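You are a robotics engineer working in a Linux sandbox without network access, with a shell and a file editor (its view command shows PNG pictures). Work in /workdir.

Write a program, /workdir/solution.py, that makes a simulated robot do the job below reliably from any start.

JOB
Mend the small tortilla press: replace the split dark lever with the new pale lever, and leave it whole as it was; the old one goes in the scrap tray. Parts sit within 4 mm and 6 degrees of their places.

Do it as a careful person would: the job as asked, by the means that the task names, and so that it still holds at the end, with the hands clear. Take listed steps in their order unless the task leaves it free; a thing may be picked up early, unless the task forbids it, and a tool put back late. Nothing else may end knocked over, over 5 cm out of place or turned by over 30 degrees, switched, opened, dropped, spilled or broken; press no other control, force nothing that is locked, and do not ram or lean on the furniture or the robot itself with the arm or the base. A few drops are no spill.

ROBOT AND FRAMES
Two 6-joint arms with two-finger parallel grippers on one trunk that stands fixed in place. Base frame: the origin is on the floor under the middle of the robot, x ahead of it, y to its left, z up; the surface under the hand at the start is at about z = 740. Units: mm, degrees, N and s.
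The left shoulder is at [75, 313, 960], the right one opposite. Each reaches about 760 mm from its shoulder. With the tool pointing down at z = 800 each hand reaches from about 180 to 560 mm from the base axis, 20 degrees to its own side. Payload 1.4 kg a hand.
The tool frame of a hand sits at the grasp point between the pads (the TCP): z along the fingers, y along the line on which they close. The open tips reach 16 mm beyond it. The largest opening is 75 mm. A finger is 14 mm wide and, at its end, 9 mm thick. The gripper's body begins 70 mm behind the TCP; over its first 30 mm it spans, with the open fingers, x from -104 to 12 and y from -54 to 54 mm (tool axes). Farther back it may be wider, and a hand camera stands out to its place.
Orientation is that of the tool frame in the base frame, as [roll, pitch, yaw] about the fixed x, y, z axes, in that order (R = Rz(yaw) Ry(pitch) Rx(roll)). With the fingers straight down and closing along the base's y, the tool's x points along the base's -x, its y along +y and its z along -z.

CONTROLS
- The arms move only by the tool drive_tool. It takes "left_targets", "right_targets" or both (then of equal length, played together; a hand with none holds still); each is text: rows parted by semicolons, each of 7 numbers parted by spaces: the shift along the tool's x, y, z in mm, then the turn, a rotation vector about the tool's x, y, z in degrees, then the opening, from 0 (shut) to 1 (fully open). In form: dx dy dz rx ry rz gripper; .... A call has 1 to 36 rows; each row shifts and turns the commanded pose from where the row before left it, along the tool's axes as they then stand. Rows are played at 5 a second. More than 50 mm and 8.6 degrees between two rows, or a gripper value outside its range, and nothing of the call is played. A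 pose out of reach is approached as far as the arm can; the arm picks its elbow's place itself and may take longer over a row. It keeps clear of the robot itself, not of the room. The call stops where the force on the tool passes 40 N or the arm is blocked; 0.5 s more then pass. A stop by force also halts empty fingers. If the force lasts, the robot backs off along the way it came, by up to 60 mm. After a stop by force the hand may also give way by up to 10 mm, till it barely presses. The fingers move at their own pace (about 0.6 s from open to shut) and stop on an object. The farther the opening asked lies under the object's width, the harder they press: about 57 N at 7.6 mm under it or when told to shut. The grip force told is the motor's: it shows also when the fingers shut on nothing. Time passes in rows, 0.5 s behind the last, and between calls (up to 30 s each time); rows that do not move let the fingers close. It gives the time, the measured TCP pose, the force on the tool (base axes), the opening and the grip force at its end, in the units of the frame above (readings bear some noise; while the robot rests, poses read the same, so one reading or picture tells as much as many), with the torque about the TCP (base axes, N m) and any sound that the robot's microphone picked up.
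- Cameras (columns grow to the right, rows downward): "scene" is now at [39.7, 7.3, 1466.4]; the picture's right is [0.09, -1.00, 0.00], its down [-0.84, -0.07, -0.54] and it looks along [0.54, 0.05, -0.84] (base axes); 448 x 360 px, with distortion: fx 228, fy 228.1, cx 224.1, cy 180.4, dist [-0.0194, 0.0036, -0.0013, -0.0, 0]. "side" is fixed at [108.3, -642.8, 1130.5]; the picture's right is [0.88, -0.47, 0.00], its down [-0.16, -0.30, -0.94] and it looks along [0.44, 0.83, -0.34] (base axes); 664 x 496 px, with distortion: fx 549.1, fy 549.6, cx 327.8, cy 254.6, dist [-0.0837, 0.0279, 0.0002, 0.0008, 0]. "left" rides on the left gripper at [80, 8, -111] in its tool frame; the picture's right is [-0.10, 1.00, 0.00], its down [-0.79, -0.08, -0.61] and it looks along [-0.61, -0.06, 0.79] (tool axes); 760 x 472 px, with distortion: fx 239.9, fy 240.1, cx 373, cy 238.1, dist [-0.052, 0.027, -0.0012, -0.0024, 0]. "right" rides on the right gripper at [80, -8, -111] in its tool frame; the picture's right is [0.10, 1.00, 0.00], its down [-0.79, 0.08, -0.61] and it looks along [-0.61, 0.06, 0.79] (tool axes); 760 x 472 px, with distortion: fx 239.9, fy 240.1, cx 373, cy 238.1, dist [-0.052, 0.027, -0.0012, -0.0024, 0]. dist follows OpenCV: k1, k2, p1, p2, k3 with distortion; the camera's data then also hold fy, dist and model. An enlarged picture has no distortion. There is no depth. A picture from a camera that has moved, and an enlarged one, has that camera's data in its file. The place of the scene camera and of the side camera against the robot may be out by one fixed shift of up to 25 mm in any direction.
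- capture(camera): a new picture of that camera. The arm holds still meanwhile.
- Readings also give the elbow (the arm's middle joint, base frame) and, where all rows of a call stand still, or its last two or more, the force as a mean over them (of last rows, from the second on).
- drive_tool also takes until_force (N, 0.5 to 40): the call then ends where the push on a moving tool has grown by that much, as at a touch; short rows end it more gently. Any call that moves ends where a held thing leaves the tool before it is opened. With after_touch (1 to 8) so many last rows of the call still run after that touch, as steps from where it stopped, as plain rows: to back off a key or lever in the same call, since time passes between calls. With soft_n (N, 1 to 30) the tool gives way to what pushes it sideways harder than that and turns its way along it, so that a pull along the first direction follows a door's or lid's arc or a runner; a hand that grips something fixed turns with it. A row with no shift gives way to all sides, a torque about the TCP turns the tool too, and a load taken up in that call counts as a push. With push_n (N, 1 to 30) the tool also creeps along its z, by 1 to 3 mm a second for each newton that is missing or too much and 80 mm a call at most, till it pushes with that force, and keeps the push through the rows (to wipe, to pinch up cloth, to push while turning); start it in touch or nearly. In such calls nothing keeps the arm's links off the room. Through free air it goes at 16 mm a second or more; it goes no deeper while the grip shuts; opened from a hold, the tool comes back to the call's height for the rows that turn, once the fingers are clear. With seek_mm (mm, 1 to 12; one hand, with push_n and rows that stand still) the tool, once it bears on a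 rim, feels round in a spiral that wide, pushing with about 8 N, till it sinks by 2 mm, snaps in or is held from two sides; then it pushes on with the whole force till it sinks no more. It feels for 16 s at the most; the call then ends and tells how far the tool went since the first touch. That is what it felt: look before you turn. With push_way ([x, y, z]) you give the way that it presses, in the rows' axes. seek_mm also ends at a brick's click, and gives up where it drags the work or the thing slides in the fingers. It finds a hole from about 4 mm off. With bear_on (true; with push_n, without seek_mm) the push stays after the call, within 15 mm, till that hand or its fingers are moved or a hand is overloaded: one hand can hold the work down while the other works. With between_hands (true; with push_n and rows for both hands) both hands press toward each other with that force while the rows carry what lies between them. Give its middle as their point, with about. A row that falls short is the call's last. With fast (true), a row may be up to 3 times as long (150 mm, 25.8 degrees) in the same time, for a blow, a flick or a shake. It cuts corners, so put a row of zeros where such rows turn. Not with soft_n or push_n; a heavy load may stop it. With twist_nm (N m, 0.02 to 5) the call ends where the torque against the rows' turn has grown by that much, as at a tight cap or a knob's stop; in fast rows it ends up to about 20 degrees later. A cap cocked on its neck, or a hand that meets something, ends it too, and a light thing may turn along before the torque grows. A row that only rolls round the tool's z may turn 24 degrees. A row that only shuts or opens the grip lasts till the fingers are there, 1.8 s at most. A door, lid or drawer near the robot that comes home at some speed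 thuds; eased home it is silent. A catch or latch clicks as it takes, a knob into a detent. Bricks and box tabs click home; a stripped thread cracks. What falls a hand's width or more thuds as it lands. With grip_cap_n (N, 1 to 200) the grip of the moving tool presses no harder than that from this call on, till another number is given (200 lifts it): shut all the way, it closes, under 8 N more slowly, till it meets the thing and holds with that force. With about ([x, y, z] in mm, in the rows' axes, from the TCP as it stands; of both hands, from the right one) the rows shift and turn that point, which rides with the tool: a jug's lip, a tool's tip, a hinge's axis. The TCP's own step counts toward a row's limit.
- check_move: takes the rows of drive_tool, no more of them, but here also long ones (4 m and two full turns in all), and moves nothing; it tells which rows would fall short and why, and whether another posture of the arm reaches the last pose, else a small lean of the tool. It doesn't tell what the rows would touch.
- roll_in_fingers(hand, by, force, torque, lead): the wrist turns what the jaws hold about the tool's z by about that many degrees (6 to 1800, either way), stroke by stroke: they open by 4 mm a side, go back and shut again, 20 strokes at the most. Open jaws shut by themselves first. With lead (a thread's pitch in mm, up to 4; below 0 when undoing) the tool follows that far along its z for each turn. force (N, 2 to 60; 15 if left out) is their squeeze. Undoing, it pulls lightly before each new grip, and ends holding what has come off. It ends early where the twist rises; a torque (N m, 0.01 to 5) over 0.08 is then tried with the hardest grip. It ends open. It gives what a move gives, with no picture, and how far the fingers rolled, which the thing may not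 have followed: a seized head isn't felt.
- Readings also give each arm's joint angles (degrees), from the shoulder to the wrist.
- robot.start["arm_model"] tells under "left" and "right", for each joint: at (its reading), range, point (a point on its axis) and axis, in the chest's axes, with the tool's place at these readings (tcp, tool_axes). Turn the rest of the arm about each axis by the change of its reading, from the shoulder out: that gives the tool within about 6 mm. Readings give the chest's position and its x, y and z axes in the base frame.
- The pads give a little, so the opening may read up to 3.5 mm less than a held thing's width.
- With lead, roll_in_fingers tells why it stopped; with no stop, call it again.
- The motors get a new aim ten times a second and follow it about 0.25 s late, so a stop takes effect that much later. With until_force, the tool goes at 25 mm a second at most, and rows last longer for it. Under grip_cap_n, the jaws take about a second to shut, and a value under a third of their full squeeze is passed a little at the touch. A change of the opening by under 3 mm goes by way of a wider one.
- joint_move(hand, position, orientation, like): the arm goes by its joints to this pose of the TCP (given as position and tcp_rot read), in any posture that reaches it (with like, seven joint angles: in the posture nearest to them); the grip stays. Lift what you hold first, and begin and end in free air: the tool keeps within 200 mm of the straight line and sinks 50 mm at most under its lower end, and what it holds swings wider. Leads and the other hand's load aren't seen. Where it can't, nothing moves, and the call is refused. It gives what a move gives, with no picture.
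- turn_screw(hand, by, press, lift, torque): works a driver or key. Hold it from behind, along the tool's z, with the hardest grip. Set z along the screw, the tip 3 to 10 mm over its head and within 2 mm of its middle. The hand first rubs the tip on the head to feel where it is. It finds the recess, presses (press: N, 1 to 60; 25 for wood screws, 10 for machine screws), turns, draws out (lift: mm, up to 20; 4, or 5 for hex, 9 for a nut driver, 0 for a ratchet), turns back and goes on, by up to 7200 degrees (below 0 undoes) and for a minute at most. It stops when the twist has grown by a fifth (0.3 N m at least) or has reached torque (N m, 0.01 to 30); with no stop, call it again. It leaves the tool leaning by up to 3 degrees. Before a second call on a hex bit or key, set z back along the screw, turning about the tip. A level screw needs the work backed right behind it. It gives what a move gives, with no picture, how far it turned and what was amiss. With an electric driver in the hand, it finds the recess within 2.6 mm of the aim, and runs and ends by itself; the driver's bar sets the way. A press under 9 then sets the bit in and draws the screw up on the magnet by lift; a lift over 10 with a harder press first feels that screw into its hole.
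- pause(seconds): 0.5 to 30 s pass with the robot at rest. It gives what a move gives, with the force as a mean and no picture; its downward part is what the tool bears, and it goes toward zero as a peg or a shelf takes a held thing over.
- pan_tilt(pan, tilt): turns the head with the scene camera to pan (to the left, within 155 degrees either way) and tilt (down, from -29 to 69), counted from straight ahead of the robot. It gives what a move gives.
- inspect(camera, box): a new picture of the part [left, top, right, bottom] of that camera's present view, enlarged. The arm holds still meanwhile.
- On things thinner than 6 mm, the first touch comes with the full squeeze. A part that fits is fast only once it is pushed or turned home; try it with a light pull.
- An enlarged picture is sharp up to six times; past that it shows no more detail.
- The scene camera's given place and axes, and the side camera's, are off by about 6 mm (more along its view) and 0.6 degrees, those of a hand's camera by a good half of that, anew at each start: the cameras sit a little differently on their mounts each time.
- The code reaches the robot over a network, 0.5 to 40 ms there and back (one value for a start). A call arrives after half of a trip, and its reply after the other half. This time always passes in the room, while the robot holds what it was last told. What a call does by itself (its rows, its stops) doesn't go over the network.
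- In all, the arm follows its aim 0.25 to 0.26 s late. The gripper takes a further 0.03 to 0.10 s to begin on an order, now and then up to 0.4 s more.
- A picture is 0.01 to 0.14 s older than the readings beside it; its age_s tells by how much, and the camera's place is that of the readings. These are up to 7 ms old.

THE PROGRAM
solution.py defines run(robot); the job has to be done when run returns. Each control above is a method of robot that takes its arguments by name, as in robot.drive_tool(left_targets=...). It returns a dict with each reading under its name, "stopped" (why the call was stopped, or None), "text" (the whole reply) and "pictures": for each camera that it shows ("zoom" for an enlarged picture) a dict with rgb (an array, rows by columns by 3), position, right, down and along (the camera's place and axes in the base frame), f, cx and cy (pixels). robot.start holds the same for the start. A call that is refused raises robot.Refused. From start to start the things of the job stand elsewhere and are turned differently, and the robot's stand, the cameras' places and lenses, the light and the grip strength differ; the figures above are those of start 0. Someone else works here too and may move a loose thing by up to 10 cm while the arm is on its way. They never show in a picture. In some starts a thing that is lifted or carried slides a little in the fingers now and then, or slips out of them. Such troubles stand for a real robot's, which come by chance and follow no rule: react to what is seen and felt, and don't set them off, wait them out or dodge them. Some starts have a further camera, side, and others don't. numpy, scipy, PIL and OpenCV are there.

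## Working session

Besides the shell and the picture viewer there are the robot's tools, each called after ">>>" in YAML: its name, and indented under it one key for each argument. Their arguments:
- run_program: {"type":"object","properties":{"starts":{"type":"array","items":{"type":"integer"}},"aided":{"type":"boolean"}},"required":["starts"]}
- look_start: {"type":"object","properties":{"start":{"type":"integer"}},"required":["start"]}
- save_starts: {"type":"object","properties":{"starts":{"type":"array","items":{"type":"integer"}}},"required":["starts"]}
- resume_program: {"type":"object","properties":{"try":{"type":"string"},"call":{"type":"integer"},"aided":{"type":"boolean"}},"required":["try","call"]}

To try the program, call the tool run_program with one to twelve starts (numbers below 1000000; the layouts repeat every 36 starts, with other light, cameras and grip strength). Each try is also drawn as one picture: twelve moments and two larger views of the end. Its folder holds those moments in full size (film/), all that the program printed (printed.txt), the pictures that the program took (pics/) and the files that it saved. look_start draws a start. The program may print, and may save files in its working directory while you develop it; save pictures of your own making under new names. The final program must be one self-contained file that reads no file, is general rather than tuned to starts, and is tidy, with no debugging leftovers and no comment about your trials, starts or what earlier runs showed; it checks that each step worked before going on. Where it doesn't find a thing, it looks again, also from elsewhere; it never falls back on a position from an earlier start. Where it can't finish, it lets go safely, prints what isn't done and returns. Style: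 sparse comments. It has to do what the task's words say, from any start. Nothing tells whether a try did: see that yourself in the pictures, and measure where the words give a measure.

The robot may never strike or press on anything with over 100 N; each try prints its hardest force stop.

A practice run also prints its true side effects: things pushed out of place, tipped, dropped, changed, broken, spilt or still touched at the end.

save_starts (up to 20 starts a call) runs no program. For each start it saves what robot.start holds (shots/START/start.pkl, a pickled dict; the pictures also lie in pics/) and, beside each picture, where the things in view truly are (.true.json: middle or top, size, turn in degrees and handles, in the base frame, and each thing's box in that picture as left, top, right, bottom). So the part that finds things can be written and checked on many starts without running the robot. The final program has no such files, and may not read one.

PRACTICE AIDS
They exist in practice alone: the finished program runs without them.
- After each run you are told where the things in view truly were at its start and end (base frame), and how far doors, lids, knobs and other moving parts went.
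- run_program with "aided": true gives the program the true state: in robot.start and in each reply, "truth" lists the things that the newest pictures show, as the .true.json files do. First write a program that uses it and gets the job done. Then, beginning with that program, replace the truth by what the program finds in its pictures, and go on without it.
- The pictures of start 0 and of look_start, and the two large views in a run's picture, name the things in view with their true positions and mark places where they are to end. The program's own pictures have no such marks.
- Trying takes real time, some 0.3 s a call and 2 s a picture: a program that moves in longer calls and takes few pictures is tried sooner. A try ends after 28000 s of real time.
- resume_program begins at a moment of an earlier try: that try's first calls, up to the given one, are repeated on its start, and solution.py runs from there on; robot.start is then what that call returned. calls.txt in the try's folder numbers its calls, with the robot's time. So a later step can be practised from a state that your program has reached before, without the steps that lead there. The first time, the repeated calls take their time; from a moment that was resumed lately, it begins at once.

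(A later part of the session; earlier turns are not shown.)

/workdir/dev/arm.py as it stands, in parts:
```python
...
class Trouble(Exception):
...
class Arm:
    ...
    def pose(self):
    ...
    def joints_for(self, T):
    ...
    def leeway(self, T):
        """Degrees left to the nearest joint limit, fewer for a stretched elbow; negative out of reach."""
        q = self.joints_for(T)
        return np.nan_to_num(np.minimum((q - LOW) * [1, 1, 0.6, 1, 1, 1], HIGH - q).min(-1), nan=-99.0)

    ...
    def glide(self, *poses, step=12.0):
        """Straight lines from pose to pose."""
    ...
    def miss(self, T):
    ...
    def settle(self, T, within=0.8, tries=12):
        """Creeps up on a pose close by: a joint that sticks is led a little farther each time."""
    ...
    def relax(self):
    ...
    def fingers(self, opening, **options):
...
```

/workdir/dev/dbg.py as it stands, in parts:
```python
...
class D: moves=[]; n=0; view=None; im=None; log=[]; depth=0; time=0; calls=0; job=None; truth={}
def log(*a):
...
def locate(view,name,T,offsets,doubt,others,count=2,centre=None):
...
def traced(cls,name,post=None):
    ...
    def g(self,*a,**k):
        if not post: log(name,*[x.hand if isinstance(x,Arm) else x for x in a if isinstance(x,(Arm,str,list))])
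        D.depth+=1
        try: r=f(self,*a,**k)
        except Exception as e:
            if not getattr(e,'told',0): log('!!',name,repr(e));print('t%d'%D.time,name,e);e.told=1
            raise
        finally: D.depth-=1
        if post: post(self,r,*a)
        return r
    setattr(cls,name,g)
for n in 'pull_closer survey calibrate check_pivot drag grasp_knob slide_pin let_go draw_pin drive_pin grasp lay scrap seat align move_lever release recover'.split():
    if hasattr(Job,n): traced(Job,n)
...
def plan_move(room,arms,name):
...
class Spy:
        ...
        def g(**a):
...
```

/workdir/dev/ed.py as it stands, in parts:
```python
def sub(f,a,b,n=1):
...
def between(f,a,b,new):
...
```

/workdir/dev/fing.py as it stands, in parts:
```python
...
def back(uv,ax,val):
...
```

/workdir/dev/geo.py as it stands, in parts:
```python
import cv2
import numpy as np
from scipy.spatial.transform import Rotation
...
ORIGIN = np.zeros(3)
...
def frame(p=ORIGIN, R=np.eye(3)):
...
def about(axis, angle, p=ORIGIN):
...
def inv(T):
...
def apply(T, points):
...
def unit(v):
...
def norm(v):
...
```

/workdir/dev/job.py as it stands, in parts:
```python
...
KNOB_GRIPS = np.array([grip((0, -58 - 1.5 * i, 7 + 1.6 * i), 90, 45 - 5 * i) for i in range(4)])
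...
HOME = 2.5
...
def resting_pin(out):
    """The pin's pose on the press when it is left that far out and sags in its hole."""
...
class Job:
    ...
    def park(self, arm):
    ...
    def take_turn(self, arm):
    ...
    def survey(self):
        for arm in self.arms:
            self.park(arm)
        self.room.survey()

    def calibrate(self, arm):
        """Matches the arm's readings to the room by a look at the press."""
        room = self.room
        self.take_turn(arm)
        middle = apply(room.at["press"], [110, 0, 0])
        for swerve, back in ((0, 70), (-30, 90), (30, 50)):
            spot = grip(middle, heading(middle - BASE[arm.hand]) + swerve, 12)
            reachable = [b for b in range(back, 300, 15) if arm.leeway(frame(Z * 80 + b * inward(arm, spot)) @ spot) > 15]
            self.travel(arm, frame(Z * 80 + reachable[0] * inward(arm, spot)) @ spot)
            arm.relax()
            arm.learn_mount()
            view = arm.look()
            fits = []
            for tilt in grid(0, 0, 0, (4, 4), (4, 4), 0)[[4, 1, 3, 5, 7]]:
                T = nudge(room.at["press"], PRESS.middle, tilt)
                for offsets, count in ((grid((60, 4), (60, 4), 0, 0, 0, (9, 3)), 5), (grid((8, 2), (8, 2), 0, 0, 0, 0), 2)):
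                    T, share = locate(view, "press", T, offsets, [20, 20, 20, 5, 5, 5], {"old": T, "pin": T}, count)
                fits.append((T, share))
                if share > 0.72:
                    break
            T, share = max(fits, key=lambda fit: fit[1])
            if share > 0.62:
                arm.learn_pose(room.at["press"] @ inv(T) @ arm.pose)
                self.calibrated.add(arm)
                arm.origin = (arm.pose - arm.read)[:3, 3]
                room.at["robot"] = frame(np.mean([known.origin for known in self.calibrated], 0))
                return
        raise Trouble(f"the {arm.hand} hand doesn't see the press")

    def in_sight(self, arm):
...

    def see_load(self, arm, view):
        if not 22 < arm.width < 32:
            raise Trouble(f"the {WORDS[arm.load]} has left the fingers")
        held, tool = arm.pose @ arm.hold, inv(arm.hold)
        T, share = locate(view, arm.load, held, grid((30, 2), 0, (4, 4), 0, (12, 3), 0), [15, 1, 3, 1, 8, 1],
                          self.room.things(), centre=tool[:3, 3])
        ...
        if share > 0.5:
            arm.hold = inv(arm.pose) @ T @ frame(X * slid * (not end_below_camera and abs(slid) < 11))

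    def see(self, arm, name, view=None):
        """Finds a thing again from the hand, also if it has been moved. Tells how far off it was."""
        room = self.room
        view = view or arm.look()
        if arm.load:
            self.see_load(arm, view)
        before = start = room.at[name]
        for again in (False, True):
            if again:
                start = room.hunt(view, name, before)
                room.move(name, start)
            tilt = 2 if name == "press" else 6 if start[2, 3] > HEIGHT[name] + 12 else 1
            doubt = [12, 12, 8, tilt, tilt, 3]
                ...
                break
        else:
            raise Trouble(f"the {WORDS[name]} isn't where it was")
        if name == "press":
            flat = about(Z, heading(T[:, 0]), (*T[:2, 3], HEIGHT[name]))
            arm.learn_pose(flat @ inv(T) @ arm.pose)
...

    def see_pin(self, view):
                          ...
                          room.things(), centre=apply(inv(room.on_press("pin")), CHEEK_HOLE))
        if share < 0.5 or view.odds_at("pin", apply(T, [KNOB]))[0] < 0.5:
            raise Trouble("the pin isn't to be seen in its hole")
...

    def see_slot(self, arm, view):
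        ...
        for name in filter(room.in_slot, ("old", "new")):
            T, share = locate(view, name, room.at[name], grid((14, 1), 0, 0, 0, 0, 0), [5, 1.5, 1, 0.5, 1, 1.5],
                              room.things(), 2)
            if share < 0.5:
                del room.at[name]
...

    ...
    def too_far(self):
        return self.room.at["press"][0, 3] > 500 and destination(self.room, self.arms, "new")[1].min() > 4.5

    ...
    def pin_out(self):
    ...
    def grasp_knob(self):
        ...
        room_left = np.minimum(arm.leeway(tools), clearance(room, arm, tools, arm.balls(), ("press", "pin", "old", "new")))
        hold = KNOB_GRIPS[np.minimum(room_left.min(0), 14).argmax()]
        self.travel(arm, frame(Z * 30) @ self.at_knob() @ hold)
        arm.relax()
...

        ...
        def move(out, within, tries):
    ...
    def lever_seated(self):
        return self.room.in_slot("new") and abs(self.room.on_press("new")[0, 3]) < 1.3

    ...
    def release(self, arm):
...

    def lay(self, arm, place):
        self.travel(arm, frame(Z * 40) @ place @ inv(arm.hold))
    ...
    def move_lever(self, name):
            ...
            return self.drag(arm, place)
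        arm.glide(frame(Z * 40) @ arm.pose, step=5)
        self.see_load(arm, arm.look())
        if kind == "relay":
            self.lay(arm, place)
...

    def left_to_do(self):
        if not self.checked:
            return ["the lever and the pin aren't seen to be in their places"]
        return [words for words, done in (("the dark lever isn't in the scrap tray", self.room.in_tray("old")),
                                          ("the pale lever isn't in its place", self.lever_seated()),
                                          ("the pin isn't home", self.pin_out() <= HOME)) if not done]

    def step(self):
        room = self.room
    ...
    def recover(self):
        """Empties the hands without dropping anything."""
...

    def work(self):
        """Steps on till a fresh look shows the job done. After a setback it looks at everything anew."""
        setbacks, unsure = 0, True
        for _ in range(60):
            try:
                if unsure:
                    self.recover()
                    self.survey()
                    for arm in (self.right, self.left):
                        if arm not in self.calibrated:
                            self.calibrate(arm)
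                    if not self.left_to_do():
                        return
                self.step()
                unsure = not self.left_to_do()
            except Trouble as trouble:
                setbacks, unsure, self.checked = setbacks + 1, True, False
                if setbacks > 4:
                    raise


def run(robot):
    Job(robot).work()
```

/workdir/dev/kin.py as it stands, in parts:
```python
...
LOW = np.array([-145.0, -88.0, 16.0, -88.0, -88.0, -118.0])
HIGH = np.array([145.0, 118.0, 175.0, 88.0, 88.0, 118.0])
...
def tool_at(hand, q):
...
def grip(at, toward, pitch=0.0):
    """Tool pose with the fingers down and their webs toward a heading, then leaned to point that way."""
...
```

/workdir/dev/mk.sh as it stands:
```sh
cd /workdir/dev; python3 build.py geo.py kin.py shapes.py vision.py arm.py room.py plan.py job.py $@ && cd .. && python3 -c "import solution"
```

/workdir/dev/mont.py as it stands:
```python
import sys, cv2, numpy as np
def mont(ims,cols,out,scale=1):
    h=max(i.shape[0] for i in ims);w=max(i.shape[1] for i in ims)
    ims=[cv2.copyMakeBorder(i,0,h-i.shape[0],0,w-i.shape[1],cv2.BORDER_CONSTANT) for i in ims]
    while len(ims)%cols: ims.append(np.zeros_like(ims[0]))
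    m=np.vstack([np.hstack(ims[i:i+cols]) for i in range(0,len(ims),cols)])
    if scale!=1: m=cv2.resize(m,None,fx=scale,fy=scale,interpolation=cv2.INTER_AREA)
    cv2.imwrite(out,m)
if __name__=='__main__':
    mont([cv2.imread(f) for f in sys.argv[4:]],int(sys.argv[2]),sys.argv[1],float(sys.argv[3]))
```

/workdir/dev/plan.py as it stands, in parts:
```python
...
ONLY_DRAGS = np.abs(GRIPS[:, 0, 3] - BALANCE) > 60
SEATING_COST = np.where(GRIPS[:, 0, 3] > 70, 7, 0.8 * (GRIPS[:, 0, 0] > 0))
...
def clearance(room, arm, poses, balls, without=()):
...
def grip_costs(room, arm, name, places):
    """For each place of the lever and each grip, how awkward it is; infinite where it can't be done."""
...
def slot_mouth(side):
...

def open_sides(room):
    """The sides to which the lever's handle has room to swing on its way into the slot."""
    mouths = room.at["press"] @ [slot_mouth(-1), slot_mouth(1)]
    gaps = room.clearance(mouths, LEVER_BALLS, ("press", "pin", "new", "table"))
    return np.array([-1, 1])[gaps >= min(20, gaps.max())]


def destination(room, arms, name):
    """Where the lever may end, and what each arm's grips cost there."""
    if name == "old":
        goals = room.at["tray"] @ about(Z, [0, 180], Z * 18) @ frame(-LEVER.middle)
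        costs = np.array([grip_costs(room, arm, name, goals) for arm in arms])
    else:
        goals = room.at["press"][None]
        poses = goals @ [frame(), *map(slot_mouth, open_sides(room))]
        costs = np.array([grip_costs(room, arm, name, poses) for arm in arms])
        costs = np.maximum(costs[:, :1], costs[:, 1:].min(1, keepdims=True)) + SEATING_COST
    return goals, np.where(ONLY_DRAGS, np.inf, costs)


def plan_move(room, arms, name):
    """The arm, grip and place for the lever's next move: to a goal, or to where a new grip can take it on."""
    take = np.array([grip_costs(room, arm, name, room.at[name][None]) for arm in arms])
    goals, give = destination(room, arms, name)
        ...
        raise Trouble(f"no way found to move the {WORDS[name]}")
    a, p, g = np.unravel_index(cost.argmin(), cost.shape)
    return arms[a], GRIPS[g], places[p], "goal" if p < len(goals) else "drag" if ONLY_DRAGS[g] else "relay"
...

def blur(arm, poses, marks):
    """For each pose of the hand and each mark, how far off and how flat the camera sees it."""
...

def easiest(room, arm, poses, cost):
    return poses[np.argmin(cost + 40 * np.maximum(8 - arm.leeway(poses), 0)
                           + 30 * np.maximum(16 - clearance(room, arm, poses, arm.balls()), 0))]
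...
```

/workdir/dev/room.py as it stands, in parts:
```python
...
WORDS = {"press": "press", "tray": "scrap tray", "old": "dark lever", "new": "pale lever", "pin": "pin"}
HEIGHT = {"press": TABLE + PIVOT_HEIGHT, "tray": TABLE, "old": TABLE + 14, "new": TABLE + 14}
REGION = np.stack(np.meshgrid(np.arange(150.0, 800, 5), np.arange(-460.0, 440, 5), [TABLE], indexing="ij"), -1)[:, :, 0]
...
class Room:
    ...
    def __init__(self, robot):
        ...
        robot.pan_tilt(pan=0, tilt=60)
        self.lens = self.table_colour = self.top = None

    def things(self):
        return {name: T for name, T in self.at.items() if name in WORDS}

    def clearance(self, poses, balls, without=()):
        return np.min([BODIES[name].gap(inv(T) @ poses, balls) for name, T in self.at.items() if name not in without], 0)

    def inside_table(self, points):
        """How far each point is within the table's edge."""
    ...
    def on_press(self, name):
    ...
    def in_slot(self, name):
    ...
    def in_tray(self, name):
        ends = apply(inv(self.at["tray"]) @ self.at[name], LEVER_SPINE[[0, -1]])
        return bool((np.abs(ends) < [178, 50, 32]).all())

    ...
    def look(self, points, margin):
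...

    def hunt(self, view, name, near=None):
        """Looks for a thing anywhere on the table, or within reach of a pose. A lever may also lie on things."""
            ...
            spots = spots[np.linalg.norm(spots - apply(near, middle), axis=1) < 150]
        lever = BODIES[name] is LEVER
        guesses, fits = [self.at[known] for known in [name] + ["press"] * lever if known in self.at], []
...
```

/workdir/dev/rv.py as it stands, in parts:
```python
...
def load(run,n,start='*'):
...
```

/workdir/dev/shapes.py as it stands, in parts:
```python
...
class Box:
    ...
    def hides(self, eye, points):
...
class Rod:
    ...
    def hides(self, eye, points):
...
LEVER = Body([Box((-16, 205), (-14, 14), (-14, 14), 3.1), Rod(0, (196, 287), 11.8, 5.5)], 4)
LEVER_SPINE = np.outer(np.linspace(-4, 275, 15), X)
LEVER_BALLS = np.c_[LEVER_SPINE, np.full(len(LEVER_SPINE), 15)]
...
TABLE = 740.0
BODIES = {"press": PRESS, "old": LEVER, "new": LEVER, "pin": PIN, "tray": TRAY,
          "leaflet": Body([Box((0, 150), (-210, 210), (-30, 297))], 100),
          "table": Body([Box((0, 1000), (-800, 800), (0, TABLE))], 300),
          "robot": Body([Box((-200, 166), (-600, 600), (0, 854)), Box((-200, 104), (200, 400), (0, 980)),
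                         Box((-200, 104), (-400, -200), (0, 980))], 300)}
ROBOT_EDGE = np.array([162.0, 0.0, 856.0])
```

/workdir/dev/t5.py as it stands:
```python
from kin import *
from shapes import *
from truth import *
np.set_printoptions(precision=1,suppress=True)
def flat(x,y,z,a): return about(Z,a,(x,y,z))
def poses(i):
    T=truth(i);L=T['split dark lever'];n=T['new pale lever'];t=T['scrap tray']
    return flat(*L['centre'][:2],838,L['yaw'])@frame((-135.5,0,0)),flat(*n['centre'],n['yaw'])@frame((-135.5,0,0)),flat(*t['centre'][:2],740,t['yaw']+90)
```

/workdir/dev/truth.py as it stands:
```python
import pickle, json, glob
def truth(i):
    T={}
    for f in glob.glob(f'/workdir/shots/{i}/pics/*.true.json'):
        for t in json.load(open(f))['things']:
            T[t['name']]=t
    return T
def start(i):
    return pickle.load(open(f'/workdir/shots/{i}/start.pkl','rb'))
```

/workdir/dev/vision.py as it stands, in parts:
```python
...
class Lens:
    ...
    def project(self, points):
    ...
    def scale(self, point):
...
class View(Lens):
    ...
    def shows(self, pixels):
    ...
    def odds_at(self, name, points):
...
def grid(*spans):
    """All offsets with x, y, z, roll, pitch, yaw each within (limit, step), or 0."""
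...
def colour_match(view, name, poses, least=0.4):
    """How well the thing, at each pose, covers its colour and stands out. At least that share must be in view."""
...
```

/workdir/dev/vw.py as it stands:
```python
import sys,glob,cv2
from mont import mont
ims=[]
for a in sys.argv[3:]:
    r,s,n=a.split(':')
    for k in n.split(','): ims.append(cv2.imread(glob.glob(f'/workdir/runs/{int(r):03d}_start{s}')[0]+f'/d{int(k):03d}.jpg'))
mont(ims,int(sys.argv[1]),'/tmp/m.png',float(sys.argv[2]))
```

View /tmp/m.png

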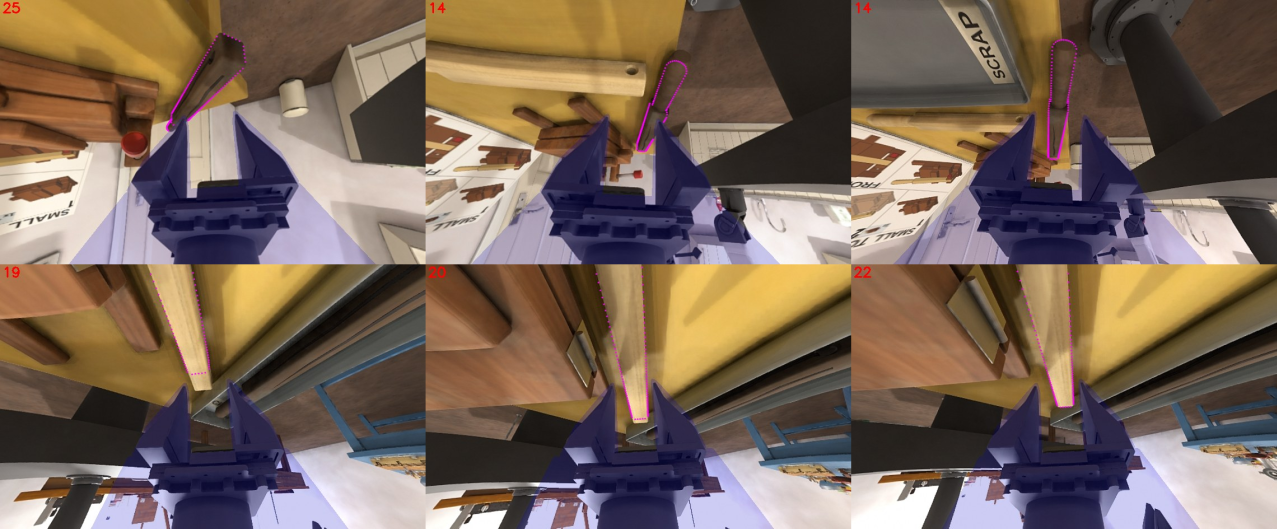

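```bash
cd /workdir/dev; cat t14.py; cat ed.py; ls /workdir/shots | tr '\n' ' '
```

```text
from job import *
from t5 import poses
from t10 import scenes
import time
np.set_printoptions(precision=0, suppress=True, linewidth=200)
class Fake:
    def __init__(s,p,st): s.p=p;s.start=st
    def pan_tilt(s,**k): pass
    def capture(s,camera): return {'pictures':{'scene':s.p}}
    def inspect(s,**k): return {'pictures':{'zoom':s.p}}
from truth import start
for i,p in scenes():
    t0=time.time();j=Job(Fake(p,start(i)));m=j.room;m.survey();P,N,Tr=poses(i)
    o=f'{i} {time.time()-t0:.1f}s'
    for n,T in (('press',P),('new',N),('tray',Tr)): o+=f' {n} {(apply(m.at[n],BODIES[n].middle)-apply(T,BODIES[n].middle))[:2]}'
    if 'leaflet' in m.at: o+=f" {m.in_slot('old')} leaf {m.at['leaflet'][:2,3]-Tr[:2,3]} {heading(m.at['leaflet'][:,0]):.0f}"
    m.at['pin']=P@frame(-Y*56)
    for name in ('old','new'):
        for k in range(3):
            t0=time.time()
            goals, extra = (m.at["press"][None], 2.0 * ~SHOWS_HOLE_END) if name=='new' else (m.at["tray"] @ about(Z, [0, 180], Z * 18) @ frame(-LEVER.middle), 0)
            try: a,g,pl,fin=plan_move(m,j.arms,name)
            except Trouble as e: o+=' X';break
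            o+=f' |{name} {a.hand[0]} {g[0,3]:.0f}/{180*(g[0,0]>0)}/{np.degrees(np.arccos(-g[2,2])):.0f}'+('' if fin=='goal' else f' {fin} {apply(pl,X*121)[:2]} {heading(pl[:,0]):.0f} {time.time()-t0:.0f}s')
            m.at[name]=pl
            if fin=='goal': break
    print(o)
def sub(f,a,b,n=1):
    s=open(f).read();assert a in s,(f,a);open(f,'w').write(s.replace(a,b) if n==0 else s.replace(a,b,n))
def between(f,a,b,new):
    s=open(f).read();i=s.index(a);j=s.index(b,i) if b else len(s);open(f,'w').write(s[:i]+new+s[j:])
0 1 10 11 12 13 14 15 16 17 18 19 2 20 21 22 23 24 25 26 27 28 29 3 30 31 32 33 34 35 4 5 6 7 8 9 
```

```bash
cd /workdir/dev; mkdir -p bak027; cp geo.py kin.py shapes.py vision.py arm.py room.py plan.py job.py dbg.py bak027/
cat > /tmp/e.py <<'E'
import sys; sys.path.insert(0,'/workdir/dev')
from ed import *
# room: no hunts from the hand, end check
between('room.py','    def hunt(self','        lever = BODIES[name] is LEVER','''    def ends_agree(self, view, name, T):
        """Whether a lever's colour stops where its ends should be, as far as the picture tells."""
        for end in (-16, 287) if BODIES[name] is LEVER else ():
            strip = grid((34, 1), (5, 5), 0, 0, 0, 0)[:, :3] + [end, 0, -14]
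            covered, points = LEVER.hides(apply(inv(T), view.pose[:3, 3]), strip), apply(T, strip)
            seen = view.shows(view.project(points)) & (self.inside_table(points) > 10)
            on, off = (view.odds_at(name, points)[seen & part] for part in (covered, ~covered))
            if min(len(on), len(off)) > 30 and on.mean() - off.mean() < 0.3:
                return False
        return True

    def hunt(self, view, name):
        """Looks for a thing anywhere on the table. A lever may also lie on things."""
        middle = BODIES[name].middle
        spots = REGION[::2, ::2].reshape(-1, 3) + Z * (HEIGHT[name] + middle[2] - TABLE)
        spots = spots[self.inside_table(spots) > 0]
''')
sub('arm.py','''        """Degrees left to the nearest joint limit, fewer for a stretched elbow; negative out of reach."""
        q = self.joints_for(T)
        return np.nan_to_num(np.minimum((q - LOW) * [1, 1, 0.6, 1, 1, 1], HIGH - q).min(-1), nan=-99.0)''',
'''        """Degrees left to the nearest joint limit, or to an elbow too straight to steer; negative out of reach."""
        q = self.joints_for(T)
        return np.nan_to_num(np.minimum(q - LOW - [0, 0, 14, 0, 0, 0], HIGH - q).min(-1), nan=-99.0)''')
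E
python3 /tmp/e.py
cat > t32.py <<'E'
from rv import *
import glob,re,os
from truth import start
class Fake:
    def __init__(s,st): s.start=st
    def pan_tilt(s,**k): pass
def layout(i):
    f=f'/tmp/lay{i}.pkl'
    d=sorted(glob.glob(f'/workdir/runs/02[3-7]_start{i}'))[-1];run=int(d.split('/')[-1][:3])
    j=Job(Fake(start(i)));m=j.room
    if not os.path.exists(f):
        v,dd=load(run,1,i);m.look=lambda *a:v;m.survey();pickle.dump((m.at,m.top),open(f,'wb'))
    m.at,m.top=pickle.load(open(f,'rb'))
    b=[np.array(re.findall(r'-?\d+\.\d*',l.split('bias')[1]),float) for l in open(d+'/log.txt') if ' bias ' in l]
    for a,x in zip((j.right,j.left),b):
        a.bias[3:]=x[:3];a.shift=x[3:]
        a.q=a.joints_for(grip(m.at['press'][:3,3]*[.8,.5,1]+Z*100,0,12));a.origin=(a.pose-tool_at(a.hand,a.q))[:3,3]
    m.at['robot']=frame(np.mean([a.origin for a in j.arms],0))
    return j
if __name__=='__main__':
  import sys
  for i in list(map(int,sys.argv[1:])) or range(36):
    j=layout(i);m=j.room;o=f'{i} x{m.at["press"][0,3]:.0f} c{destination(m,j.arms,"new")[1].min():.1f}'
    if j.too_far(): m.move('press',frame(-26*m.at['press'][:3,1])@m.at['press']);o+=f' pull c{destination(m,j.arms,"new")[1].min():.1f}'
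    m.at['pin']=m.at['press']@resting_pin(56)
    for name in ('old','new'):
        for k in range(4):
            try: a,g,pl,fin=plan_move(m,j.arms,name)[:4]
            except Trouble as e: o+=' X';break
            el=min(a.joints_for(frame(Z*z)@T@g)[2] for z in (0,40) for T in (m.at[name],pl))
            o+=f' |{name[0]} {a.hand[0]}{g[0,3]:.0f}/{180*(g[0,0]>0)}/{np.degrees(np.arccos(-g[2,2])):.0f}'+('' if fin=='goal' else ' '+fin[0])+(f' e{el:.0f}' if el<45 else '')
            m.at[name]=pl
            if fin=='goal': break
    print(o,flush=True)
E
cat > t33.py <<'E'
from t32 import *
out=pickle.load(open('/tmp/t31.pkl','rb'));fa=[];det=[]
for c,name,res in out:
    v,d=load(c[0],c[2],c[1]);m=layout(int(c[1])).room
    R,q=locate(v,name,d['T'],grid((24, 2), (15, 3), (7, 7), 0, 0, (3, 1.5)),[12,12,8,1,1,3],d['others'])
    if not m.ends_agree(v,name,R): fa.append(c)
    else: det.append([not m.ends_agree(v,name,R@frame(X*s)) for s in (-90,-50,-25,25,50,90)])
print(fa,np.mean(det,0)*100)
E
python3 t32.py; python3 t33.py
```

```text
[(25, '10', 14), (25, '26', 21), (27, '31', 21), (27, '31', 25)] [19.  10.5  9.2 26.8 52.9 67.3]Traceback (most recent call last):
  File "/workdir/dev/t32.py", line 23, in <module>
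    j=layout(i);m=j.room;o=f'{i} x{m.at["press"][0,3]:.0f} c{destination(m,j.arms,"new")[1].min():.1f}'
                                                             ~~~~~~~~~~~^^^^^^^^^^^^^^^^
  File "/workdir/dev/plan.py", line 85, in destination
    costs = np.maximum(costs[:, :1], costs[:, 1:].min(1, keepdims=True)) + SEATING_COST
                                     ~~~~~~~~~~~~~~~~^^^^^^^^^^^^^^^^^^
    return umr_minimum(a, axis, None, out, keepdims, initial, where)
ValueError: zero-size array to reduction operation minimum which has no identity
```

```bash
cd /workdir/dev; sed -i "s/a.q=a.joints_for(grip(m.at\['press'\]\[:3,3\]\*\[.8,.5,1\]+Z\*100,0,12))/a.q=a.joints_for(grip((330,BASE[a.hand][1]*.3,900),0,12))/" t32.py; time python3 t32.py; python3 vw.py 2 0.7 025:10:14 025:26:21
```

```text
0 x519 c12.6 pull c12.5 |o r160/180/30 e43 |n r120/180/17 r |n l62/180/24
1 x463 c13.6 |o l120/0/24 r |o r120/180/24 |n l62/0/30
2 x389 c12.5 |o r120/180/24 |n r120/0/10 r |n l62/0/17
3 x492 c12.5 |o l120/0/24 r |o r120/180/24 |n l62/0/17
4 x468 c12.5 |o r160/180/30 |n l62/0/0
5 x470 c14.4 |o l160/0/30 r e42 |o r120/180/24 |n r120/0/17 r |n l62/0/30
6 x494 c12.5 |o l120/0/24 r |o r120/180/24 |n l62/0/24
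7 x420 c12.5 |o r120/180/24 |n r120/0/17 r |n l62/180/10
8 x414 c12.6 |o l62/0/40 |n r120/180/24 r |n l62/0/24
9 x463 c12.8 |o l120/0/24 r |o r120/180/24 |n r120/0/17 r |n l62/0/24
10 x492 c13.5 |o l120/0/24 r |o r120/180/24 |n l62/0/24
11 x399 c12.7 |o l120/0/24 r |o r120/180/24 |n r120/0/17 r |n l62/0/24
12 x357 c12.5 |o r120/180/24 |n r62/180/24
13 x477 c14.6 |o l120/0/30 r |o r120/180/17 |n r120/180/17 r |n l62/0/24
14 x402 c12.6 |o r120/180/24 |n l62/0/30 e40
15 x554 c12.6 pull c12.5 |o l120/0/17 r |o r120/180/30 |n l62/0/17
16 x403 c12.5 |o l62/0/30 e44 |n r120/180/30 r |n l62/180/17
17 x447 c12.5 |o l62/180/0 r |o r62/0/24 |n l62/0/24
18 x442 c14.2 |o l120/0/24 r |o r120/180/30 |n r120/0/17 r |n l62/0/24
19 x415 c12.5 |o r120/180/30 |n l62/0/0
20 x468 c13.4 |o r160/180/30 |n l120/0/17 r |n l62/180/17
21 x402 c12.8 |o l120/0/24 r |o r120/180/24 |n l62/0/30
22 x621 c13.9 pull c13.9 |o r160/180/24 |n r120/0/24 r |n l62/180/30 e45
23 x522 c12.5 pull c12.5 |o l62/0/30 |n l62/0/24
24 x592 cinf pull c12.5 |o l120/0/17 r |o r120/180/24 |n r120/180/17 r |n l62/180/24
25 x449 c12.6 |o l62/0/40 e40 |n l62/0/24
26 x496 c12.6 |o r120/180/24 |n r120/0/17 r |n l62/180/17
27 x513 c12.5 pull c12.5 |o l120/0/24 r |o r120/180/24 |n l62/0/24
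28 x440 c12.6 |o l120/0/24 r |o r120/180/24 |n r120/0/17 r |n l62/0/24
29 x399 c12.5 |o l62/0/35 e41 |n l62/0/24Traceback (most recent call last):
  File "/workdir/dev/t32.py", line 23, in <module>
    j=layout(i);m=j.room;o=f'{i} x{m.at["press"][0,3]:.0f} c{destination(m,j.arms,"new")[1].min():.1f}'
  File "/workdir/dev/t32.py", line 9, in layout
    d=sorted(glob.glob(f'/workdir/runs/02[3-7]_start{i}'))[-1];run=int(d.split('/')[-1][:3])
      ~~~~~~~~~~~~~~~~~~~~~~~~~~~~~~~~~~~~~~~~~~~~~~~~~~~~^^^^
IndexError: list index out of range

real	1m31.738s
user	1m24.869s
sys	0m7.198s
```

View /tmp/m.png

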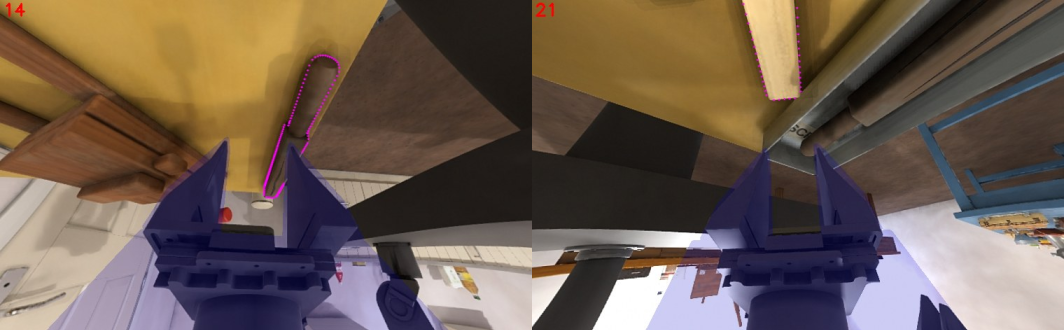

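```bash
cd /workdir/dev; cat > /tmp/e.py <<'E'
import sys; sys.path.insert(0,'/workdir/dev')
from ed import *
sub('room.py','''            if min(len(on), len(off)) > 30 and on.mean() - off.mean() < 0.3:''','''            if min(len(on), len(off)) > 30 and view.scale(points.mean(0)) > 0.9 and on.mean() - off.mean() < 0.15:''')
between('plan.py','def open_sides','def plan_move','''def open_sides(room):
    """The sides to which the lever's handle has room to swing on its way into the slot."""
    mouths = room.at["press"] @ [slot_mouth(-1), slot_mouth(1)]
    gaps = room.clearance(mouths, LEVER_BALLS, ("press", "pin", "old", "new", "table"))
    return np.array([-1, 1])[gaps >= min(20, gaps.max())]


def seating_costs(room, arm, name):
    costs = grip_costs(room, arm, name, room.at["press"] @ [frame(), *map(slot_mouth, open_sides(room))])
    return np.maximum(costs[:1], costs[1:].min(0)) + SEATING_COST


def destination(room, arms, name):
    """Where the lever may end, and what each arm's grips cost there."""
    if name == "old":
        goals = room.at["tray"] @ about(Z, [0, 180], Z * 18) @ frame(-LEVER.middle)
        costs = [grip_costs(room, arm, name, goals) for arm in arms]
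    else:
        goals, costs = room.at["press"][None], [seating_costs(room, arm, name) for arm in arms]
    return goals, np.where(ONLY_DRAGS, np.inf, costs)


''')
sub('job.py','''        return self.room.at["press"][0, 3] > 500 and destination(self.room, self.arms, "new")[1].min() > 4.5''',
'''        return self.room.at["press"][0, 3] > 500 and seating_costs(self.room, self.left, "old").min() > 4.5''')
sub('t32.py','''c{destination(m,j.arms,"new")[1].min():.1f}''','''c{seating_costs(m,j.left,"old").min():.1f}''',0)
sub('t32.py','or range(36)','or [i for i in range(36) if i!=30]')
E
python3 /tmp/e.py; python3 t33.py & python3 t32.py 0 3 5 6 10 15 22 23 24 26 27 31 32 33 34 35; wait
```

```text
0 x519 c2.1 |o r160/180/35 |n r120/180/17 r |n l62/0/17
3 x492 c1.8 |o l120/0/24 r |o r120/180/24 |n l62/0/17
5 x470 c1.8 |o l160/0/30 r e42 |o r120/180/24 |n r120/0/17 r |n l62/0/30
6 x494 c1.8 |o l120/0/24 r |o r120/180/24 |n l62/0/24
10 x492 c1.8 |o l120/0/24 r |o r120/180/24 |n l62/0/24
15 x554 c2.6 |o l120/180/24 r |o r120/0/24 |n l62/0/10 e43
22 x621 cinf pull c2.8 |o r160/180/24 |n r120/0/24 r |n l62/180/30 e45
23 x522 c1.8 |o l62/0/30 |n l62/0/24
24 x592 cinf pull c2.4 |o l120/0/17 r |o r120/180/24 |n r120/180/17 r |n l62/180/24
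26 x496 c2.6 |o r120/180/24 |n r120/0/17 r |n l62/180/17
27 x513 c1.8 |o l120/0/24 r |o r120/180/24 |n l62/0/24
31 x467 c1.8 |o l120/0/24 r |o r120/180/24 |n l62/0/24
32 x526 c1.9 |o r160/180/35 e42 |n l62/0/24
33 x353 c1.8 |o l120/0/17 r |o r120/180/24 |n l62/0/24
34 x418 c1.8 |o r120/180/24 |n r120/0/17 r |n l62/0/24
35 x347 c1.8 |o r120/180/24 |n l62/0/0
[(25, '26', 21), (27, '31', 21), (27, '31', 25)] [16.9 11.   4.5 15.6 52.6 66.9]
```

```bash
cd /workdir/dev; cat > /tmp/e.py <<'E'
import sys; sys.path.insert(0,'/workdir/dev')
from ed import *
sub('geo.py','import cv2\n','from contextlib import suppress\n\nimport cv2\n')
sub('room.py','''        self.lens = self.table_colour = self.top = None
''','''        self.lens = self.table_colour = self.top = None
        self.setbacks = 0

    def varied(self, cost, by):
        """Stirs up costs after setbacks, so that the next try goes another way."""
        return cost + by * min(self.setbacks, 4) * np.random.default_rng(self.setbacks).random(cost.shape)
''')
sub('room.py','''        ends = apply(inv(self.at["tray"]) @ self.at[name], LEVER_SPINE[[0, -1]])
        return bool((np.abs(ends) < [178, 50, 32]).all())''','''        if not {name, "tray"} <= self.at.keys():
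            return False
        ends = apply(inv(self.at["tray"]) @ self.at[name], LEVER_SPINE[[0, -1]])
        return bool((np.abs(ends) < [178, 50, 32]).all())''')
sub('plan.py','''    a, p, g = np.unravel_index(cost.argmin(), cost.shape)''','''    a, p, g = np.unravel_index(room.varied(cost, 0.25).argmin(), cost.shape)''')
sub('plan.py','''    return poses[np.argmin(cost + 40 *''','''    return poses[np.argmin(room.varied(cost, 12) + 40 *''')
between('plan.py','def blur','def easiest','''def past_trunk(arm, poses, marks):
    """For each pose of the hand and each mark, whether the robot's own trunk leaves the camera's view free."""
    eyes = (poses @ arm.mount)[:, None, :3, 3]
    rays, ledge = marks - eyes, ROBOT_EDGE + arm.origin - eyes
    return (ledge[..., 0] < -10) | (ledge[..., 0] * rays[..., 2] > ledge[..., 2] * (rays[..., 0] - 15))


def blur(arm, poses, marks):
    """For each pose of the hand and each mark, how far off and how flat the camera sees it."""
    cameras = poses @ arm.mount
    rays = marks - cameras[:, None, :3, 3]
    right, down = np.moveaxis(unit(rays @ cameras[:, :3, :3])[..., :2], -1, 0)
    seen = (np.abs(right) < 0.72) & (down > -0.55) & (down < np.where(np.abs(right) > 0.5, 0.1, -0.12))
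    return np.where(seen & past_trunk(arm, poses, marks), (rays ** 2).sum(2) / np.maximum(-rays[..., 2], 1), 1200)


''')
sub('job.py','''            self.park(arm)
        self.room.survey()
''','''            self.park(arm)
        before = self.room.at.get("press")
        self.room.survey()
        if before is not None and norm((self.room.at["press"] - before)[:3, 3]) > 25:
            self.calibrated.clear()
        for arm in (self.right, self.left):
            if arm not in self.calibrated:
                self.calibrate(arm)
''')
sub('job.py','''        self.take_turn(arm)
        middle = apply(room.at["press"], [110, 0, 0])
''','''        self.take_turn(arm)
        arm.bias, arm.shift = np.zeros(6), np.zeros(3)
        middle = apply(room.at["press"], [110, 0, 0])
''')
sub('job.py','''    def see_load(self, arm, view):
''','''    def see_load(self, arm, view):
        """Measures how the lever lies in the fingers. Tells whether the picture showed it."""
''')
sub('job.py','''abs(slid) < 11))
''','''abs(slid) < 11))
        return share > 0.5
''')
between('job.py','    def see(self','        if name == "press":\n            flat','''    def see(self, arm, name, view=None):
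        """Finds a thing again from the hand. Tells how far off it was."""
        room, view = self.room, view or arm.look()
        if arm.load:
            self.see_load(arm, view)
        before = room.at[name]
        tilt = 2 if name == "press" else 6 if before[2, 3] > HEIGHT[name] + 12 else 1
        T, share = locate(view, name, before, grid((24, 2), (15, 3), (7, 7), 0, 0, (3, 1.5)), [12, 12, 8, tilt, tilt, 3],
                          self.in_sight(arm))
        if share < 0.56 or share + colour_match(view, name, T[None])[0] < 0.78 or not room.ends_agree(view, name, T):
            raise Trouble(f"the {WORDS[name]} isn't where it was")
''')
sub('job.py','''if share < 0.5 or view.odds_at("pin"''','''if share < 0.38 or view.odds_at("pin"''')
sub('job.py','''grid((14, 1), 0, 0, 0, 0, 0), [5, 1.5, 1, 0.5, 1, 1.5],
                              room.things(), 2)
            if share < 0.5:''','''grid((14, 1), 0, 0, 0, 0, (4, 2)), [5, 1.5, 1, 0.5, 1, 1.5],
                              room.things(), centre=ORIGIN)
            if share < 0.45:''')
sub('job.py','''        hold = KNOB_GRIPS[np.minimum(room_left.min(0), 14).argmax()]
''','''        sight = past_trunk(arm, tools[0], apply(room.at["press"], [[0, 0, -50], [0, 0, -90]])).sum(1)
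        hold = KNOB_GRIPS[room.varied(np.minimum(room_left.min(0), 14) + 3 * sight, 0.5).argmax()]
''')
sub('job.py','''        return self.room.in_slot("new") and abs(self.room.on_press("new")[0, 3]) < 1.3''',
'''        return self.room.in_slot("new") and abs(self.room.on_press("new")[0, 3]) < (1.3 if self.pin_out() > 24 else 3)''')
sub('job.py','''    def lay(self, arm, place):''','''    def lift(self, arm):
        """Lifts the lever till its end is clear of the cheeks, or else puts it back."""
        low, hold = arm.pose, arm.hold
        arm.glide(frame(Z * 40) @ low, step=5)
        if arm.miss(frame(Z * 40) @ low) > 10:
            arm.settle(frame(Z * 40) @ low, 7, 4)
        if not self.see_load(arm, arm.look()) or (arm.pose @ arm.hold - low @ hold)[2, 3] < 22:
            name, arm.hold = arm.load, hold
            arm.glide(low, step=5)
            self.release(arm)
            raise Trouble(f"the {WORDS[name]} doesn't come up")

    def lay(self, arm, place):''')
sub('job.py','''        arm.glide(frame(Z * 40) @ arm.pose, step=5)
        self.see_load(arm, arm.look())
        if kind''','''        self.lift(arm)
        if kind''')
between('job.py','    def left_to_do','    def step','''    def left_to_do(self):
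        states = {"the dark lever isn't seen in the scrap tray": self.room.in_tray("old"),
                  "the pale lever isn't seen in its place": self.checked and self.lever_seated(),
                  "the pin isn't seen to be home": self.checked and self.pin_out() <= HOME}
        return [words for words, done in states.items() if not done]

''')
sub('job.py','''            arm.relax()
            if arm.load and not''','''            with suppress(Trouble):
                arm.relax()
            if arm.load and not''')
between('job.py','    def work(self)',None,'''    def work(self):
        """Steps on till a fresh look shows the job done. After a setback it looks at everything anew."""
        room, unsure = self.room, True
        for _ in range(80):
            try:
                if unsure:
                    self.recover()
                    self.survey()
                    if not self.left_to_do():
                        return print("Done: the pale lever is pinned in the press and the dark one lies in the scrap tray.")
                self.step()
                unsure = not self.left_to_do()
            except (Trouble, room.robot.Refused) as trouble:
                print(f"Setback: {trouble}.")
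                room.setbacks, unsure, self.checked = room.setbacks + 1, True, False
                if room.setbacks > 11:
                    break
        for action in (self.recover, self.recover, self.survey):
            with suppress(Trouble, room.robot.Refused):
                action()
        print("Not done:", "; ".join(self.left_to_do()) + ".")


def run(robot):
    Job(robot).work()
''')
sub('dbg.py','''print('t%d'%D.time,name,e);''','''print('t%d'%D.time,name,end=' ');''')
sub('dbg.py',"grasp lay scrap","grasp lift lay scrap")
E
python3 /tmp/e.py; sh mk.sh dbg.py; grep -n "def fit" -A3 room.py
```

```text
105:    def fit(self, view, name, guess):
106-        """A thing's pose near a guess, and the shares of its contour and its colour that agree with the picture."""
107-        middle = BODIES[name].middle
108-        others = {"old": guess, "pin": guess} if name == "press" else {"press": self.at["press"]}
```

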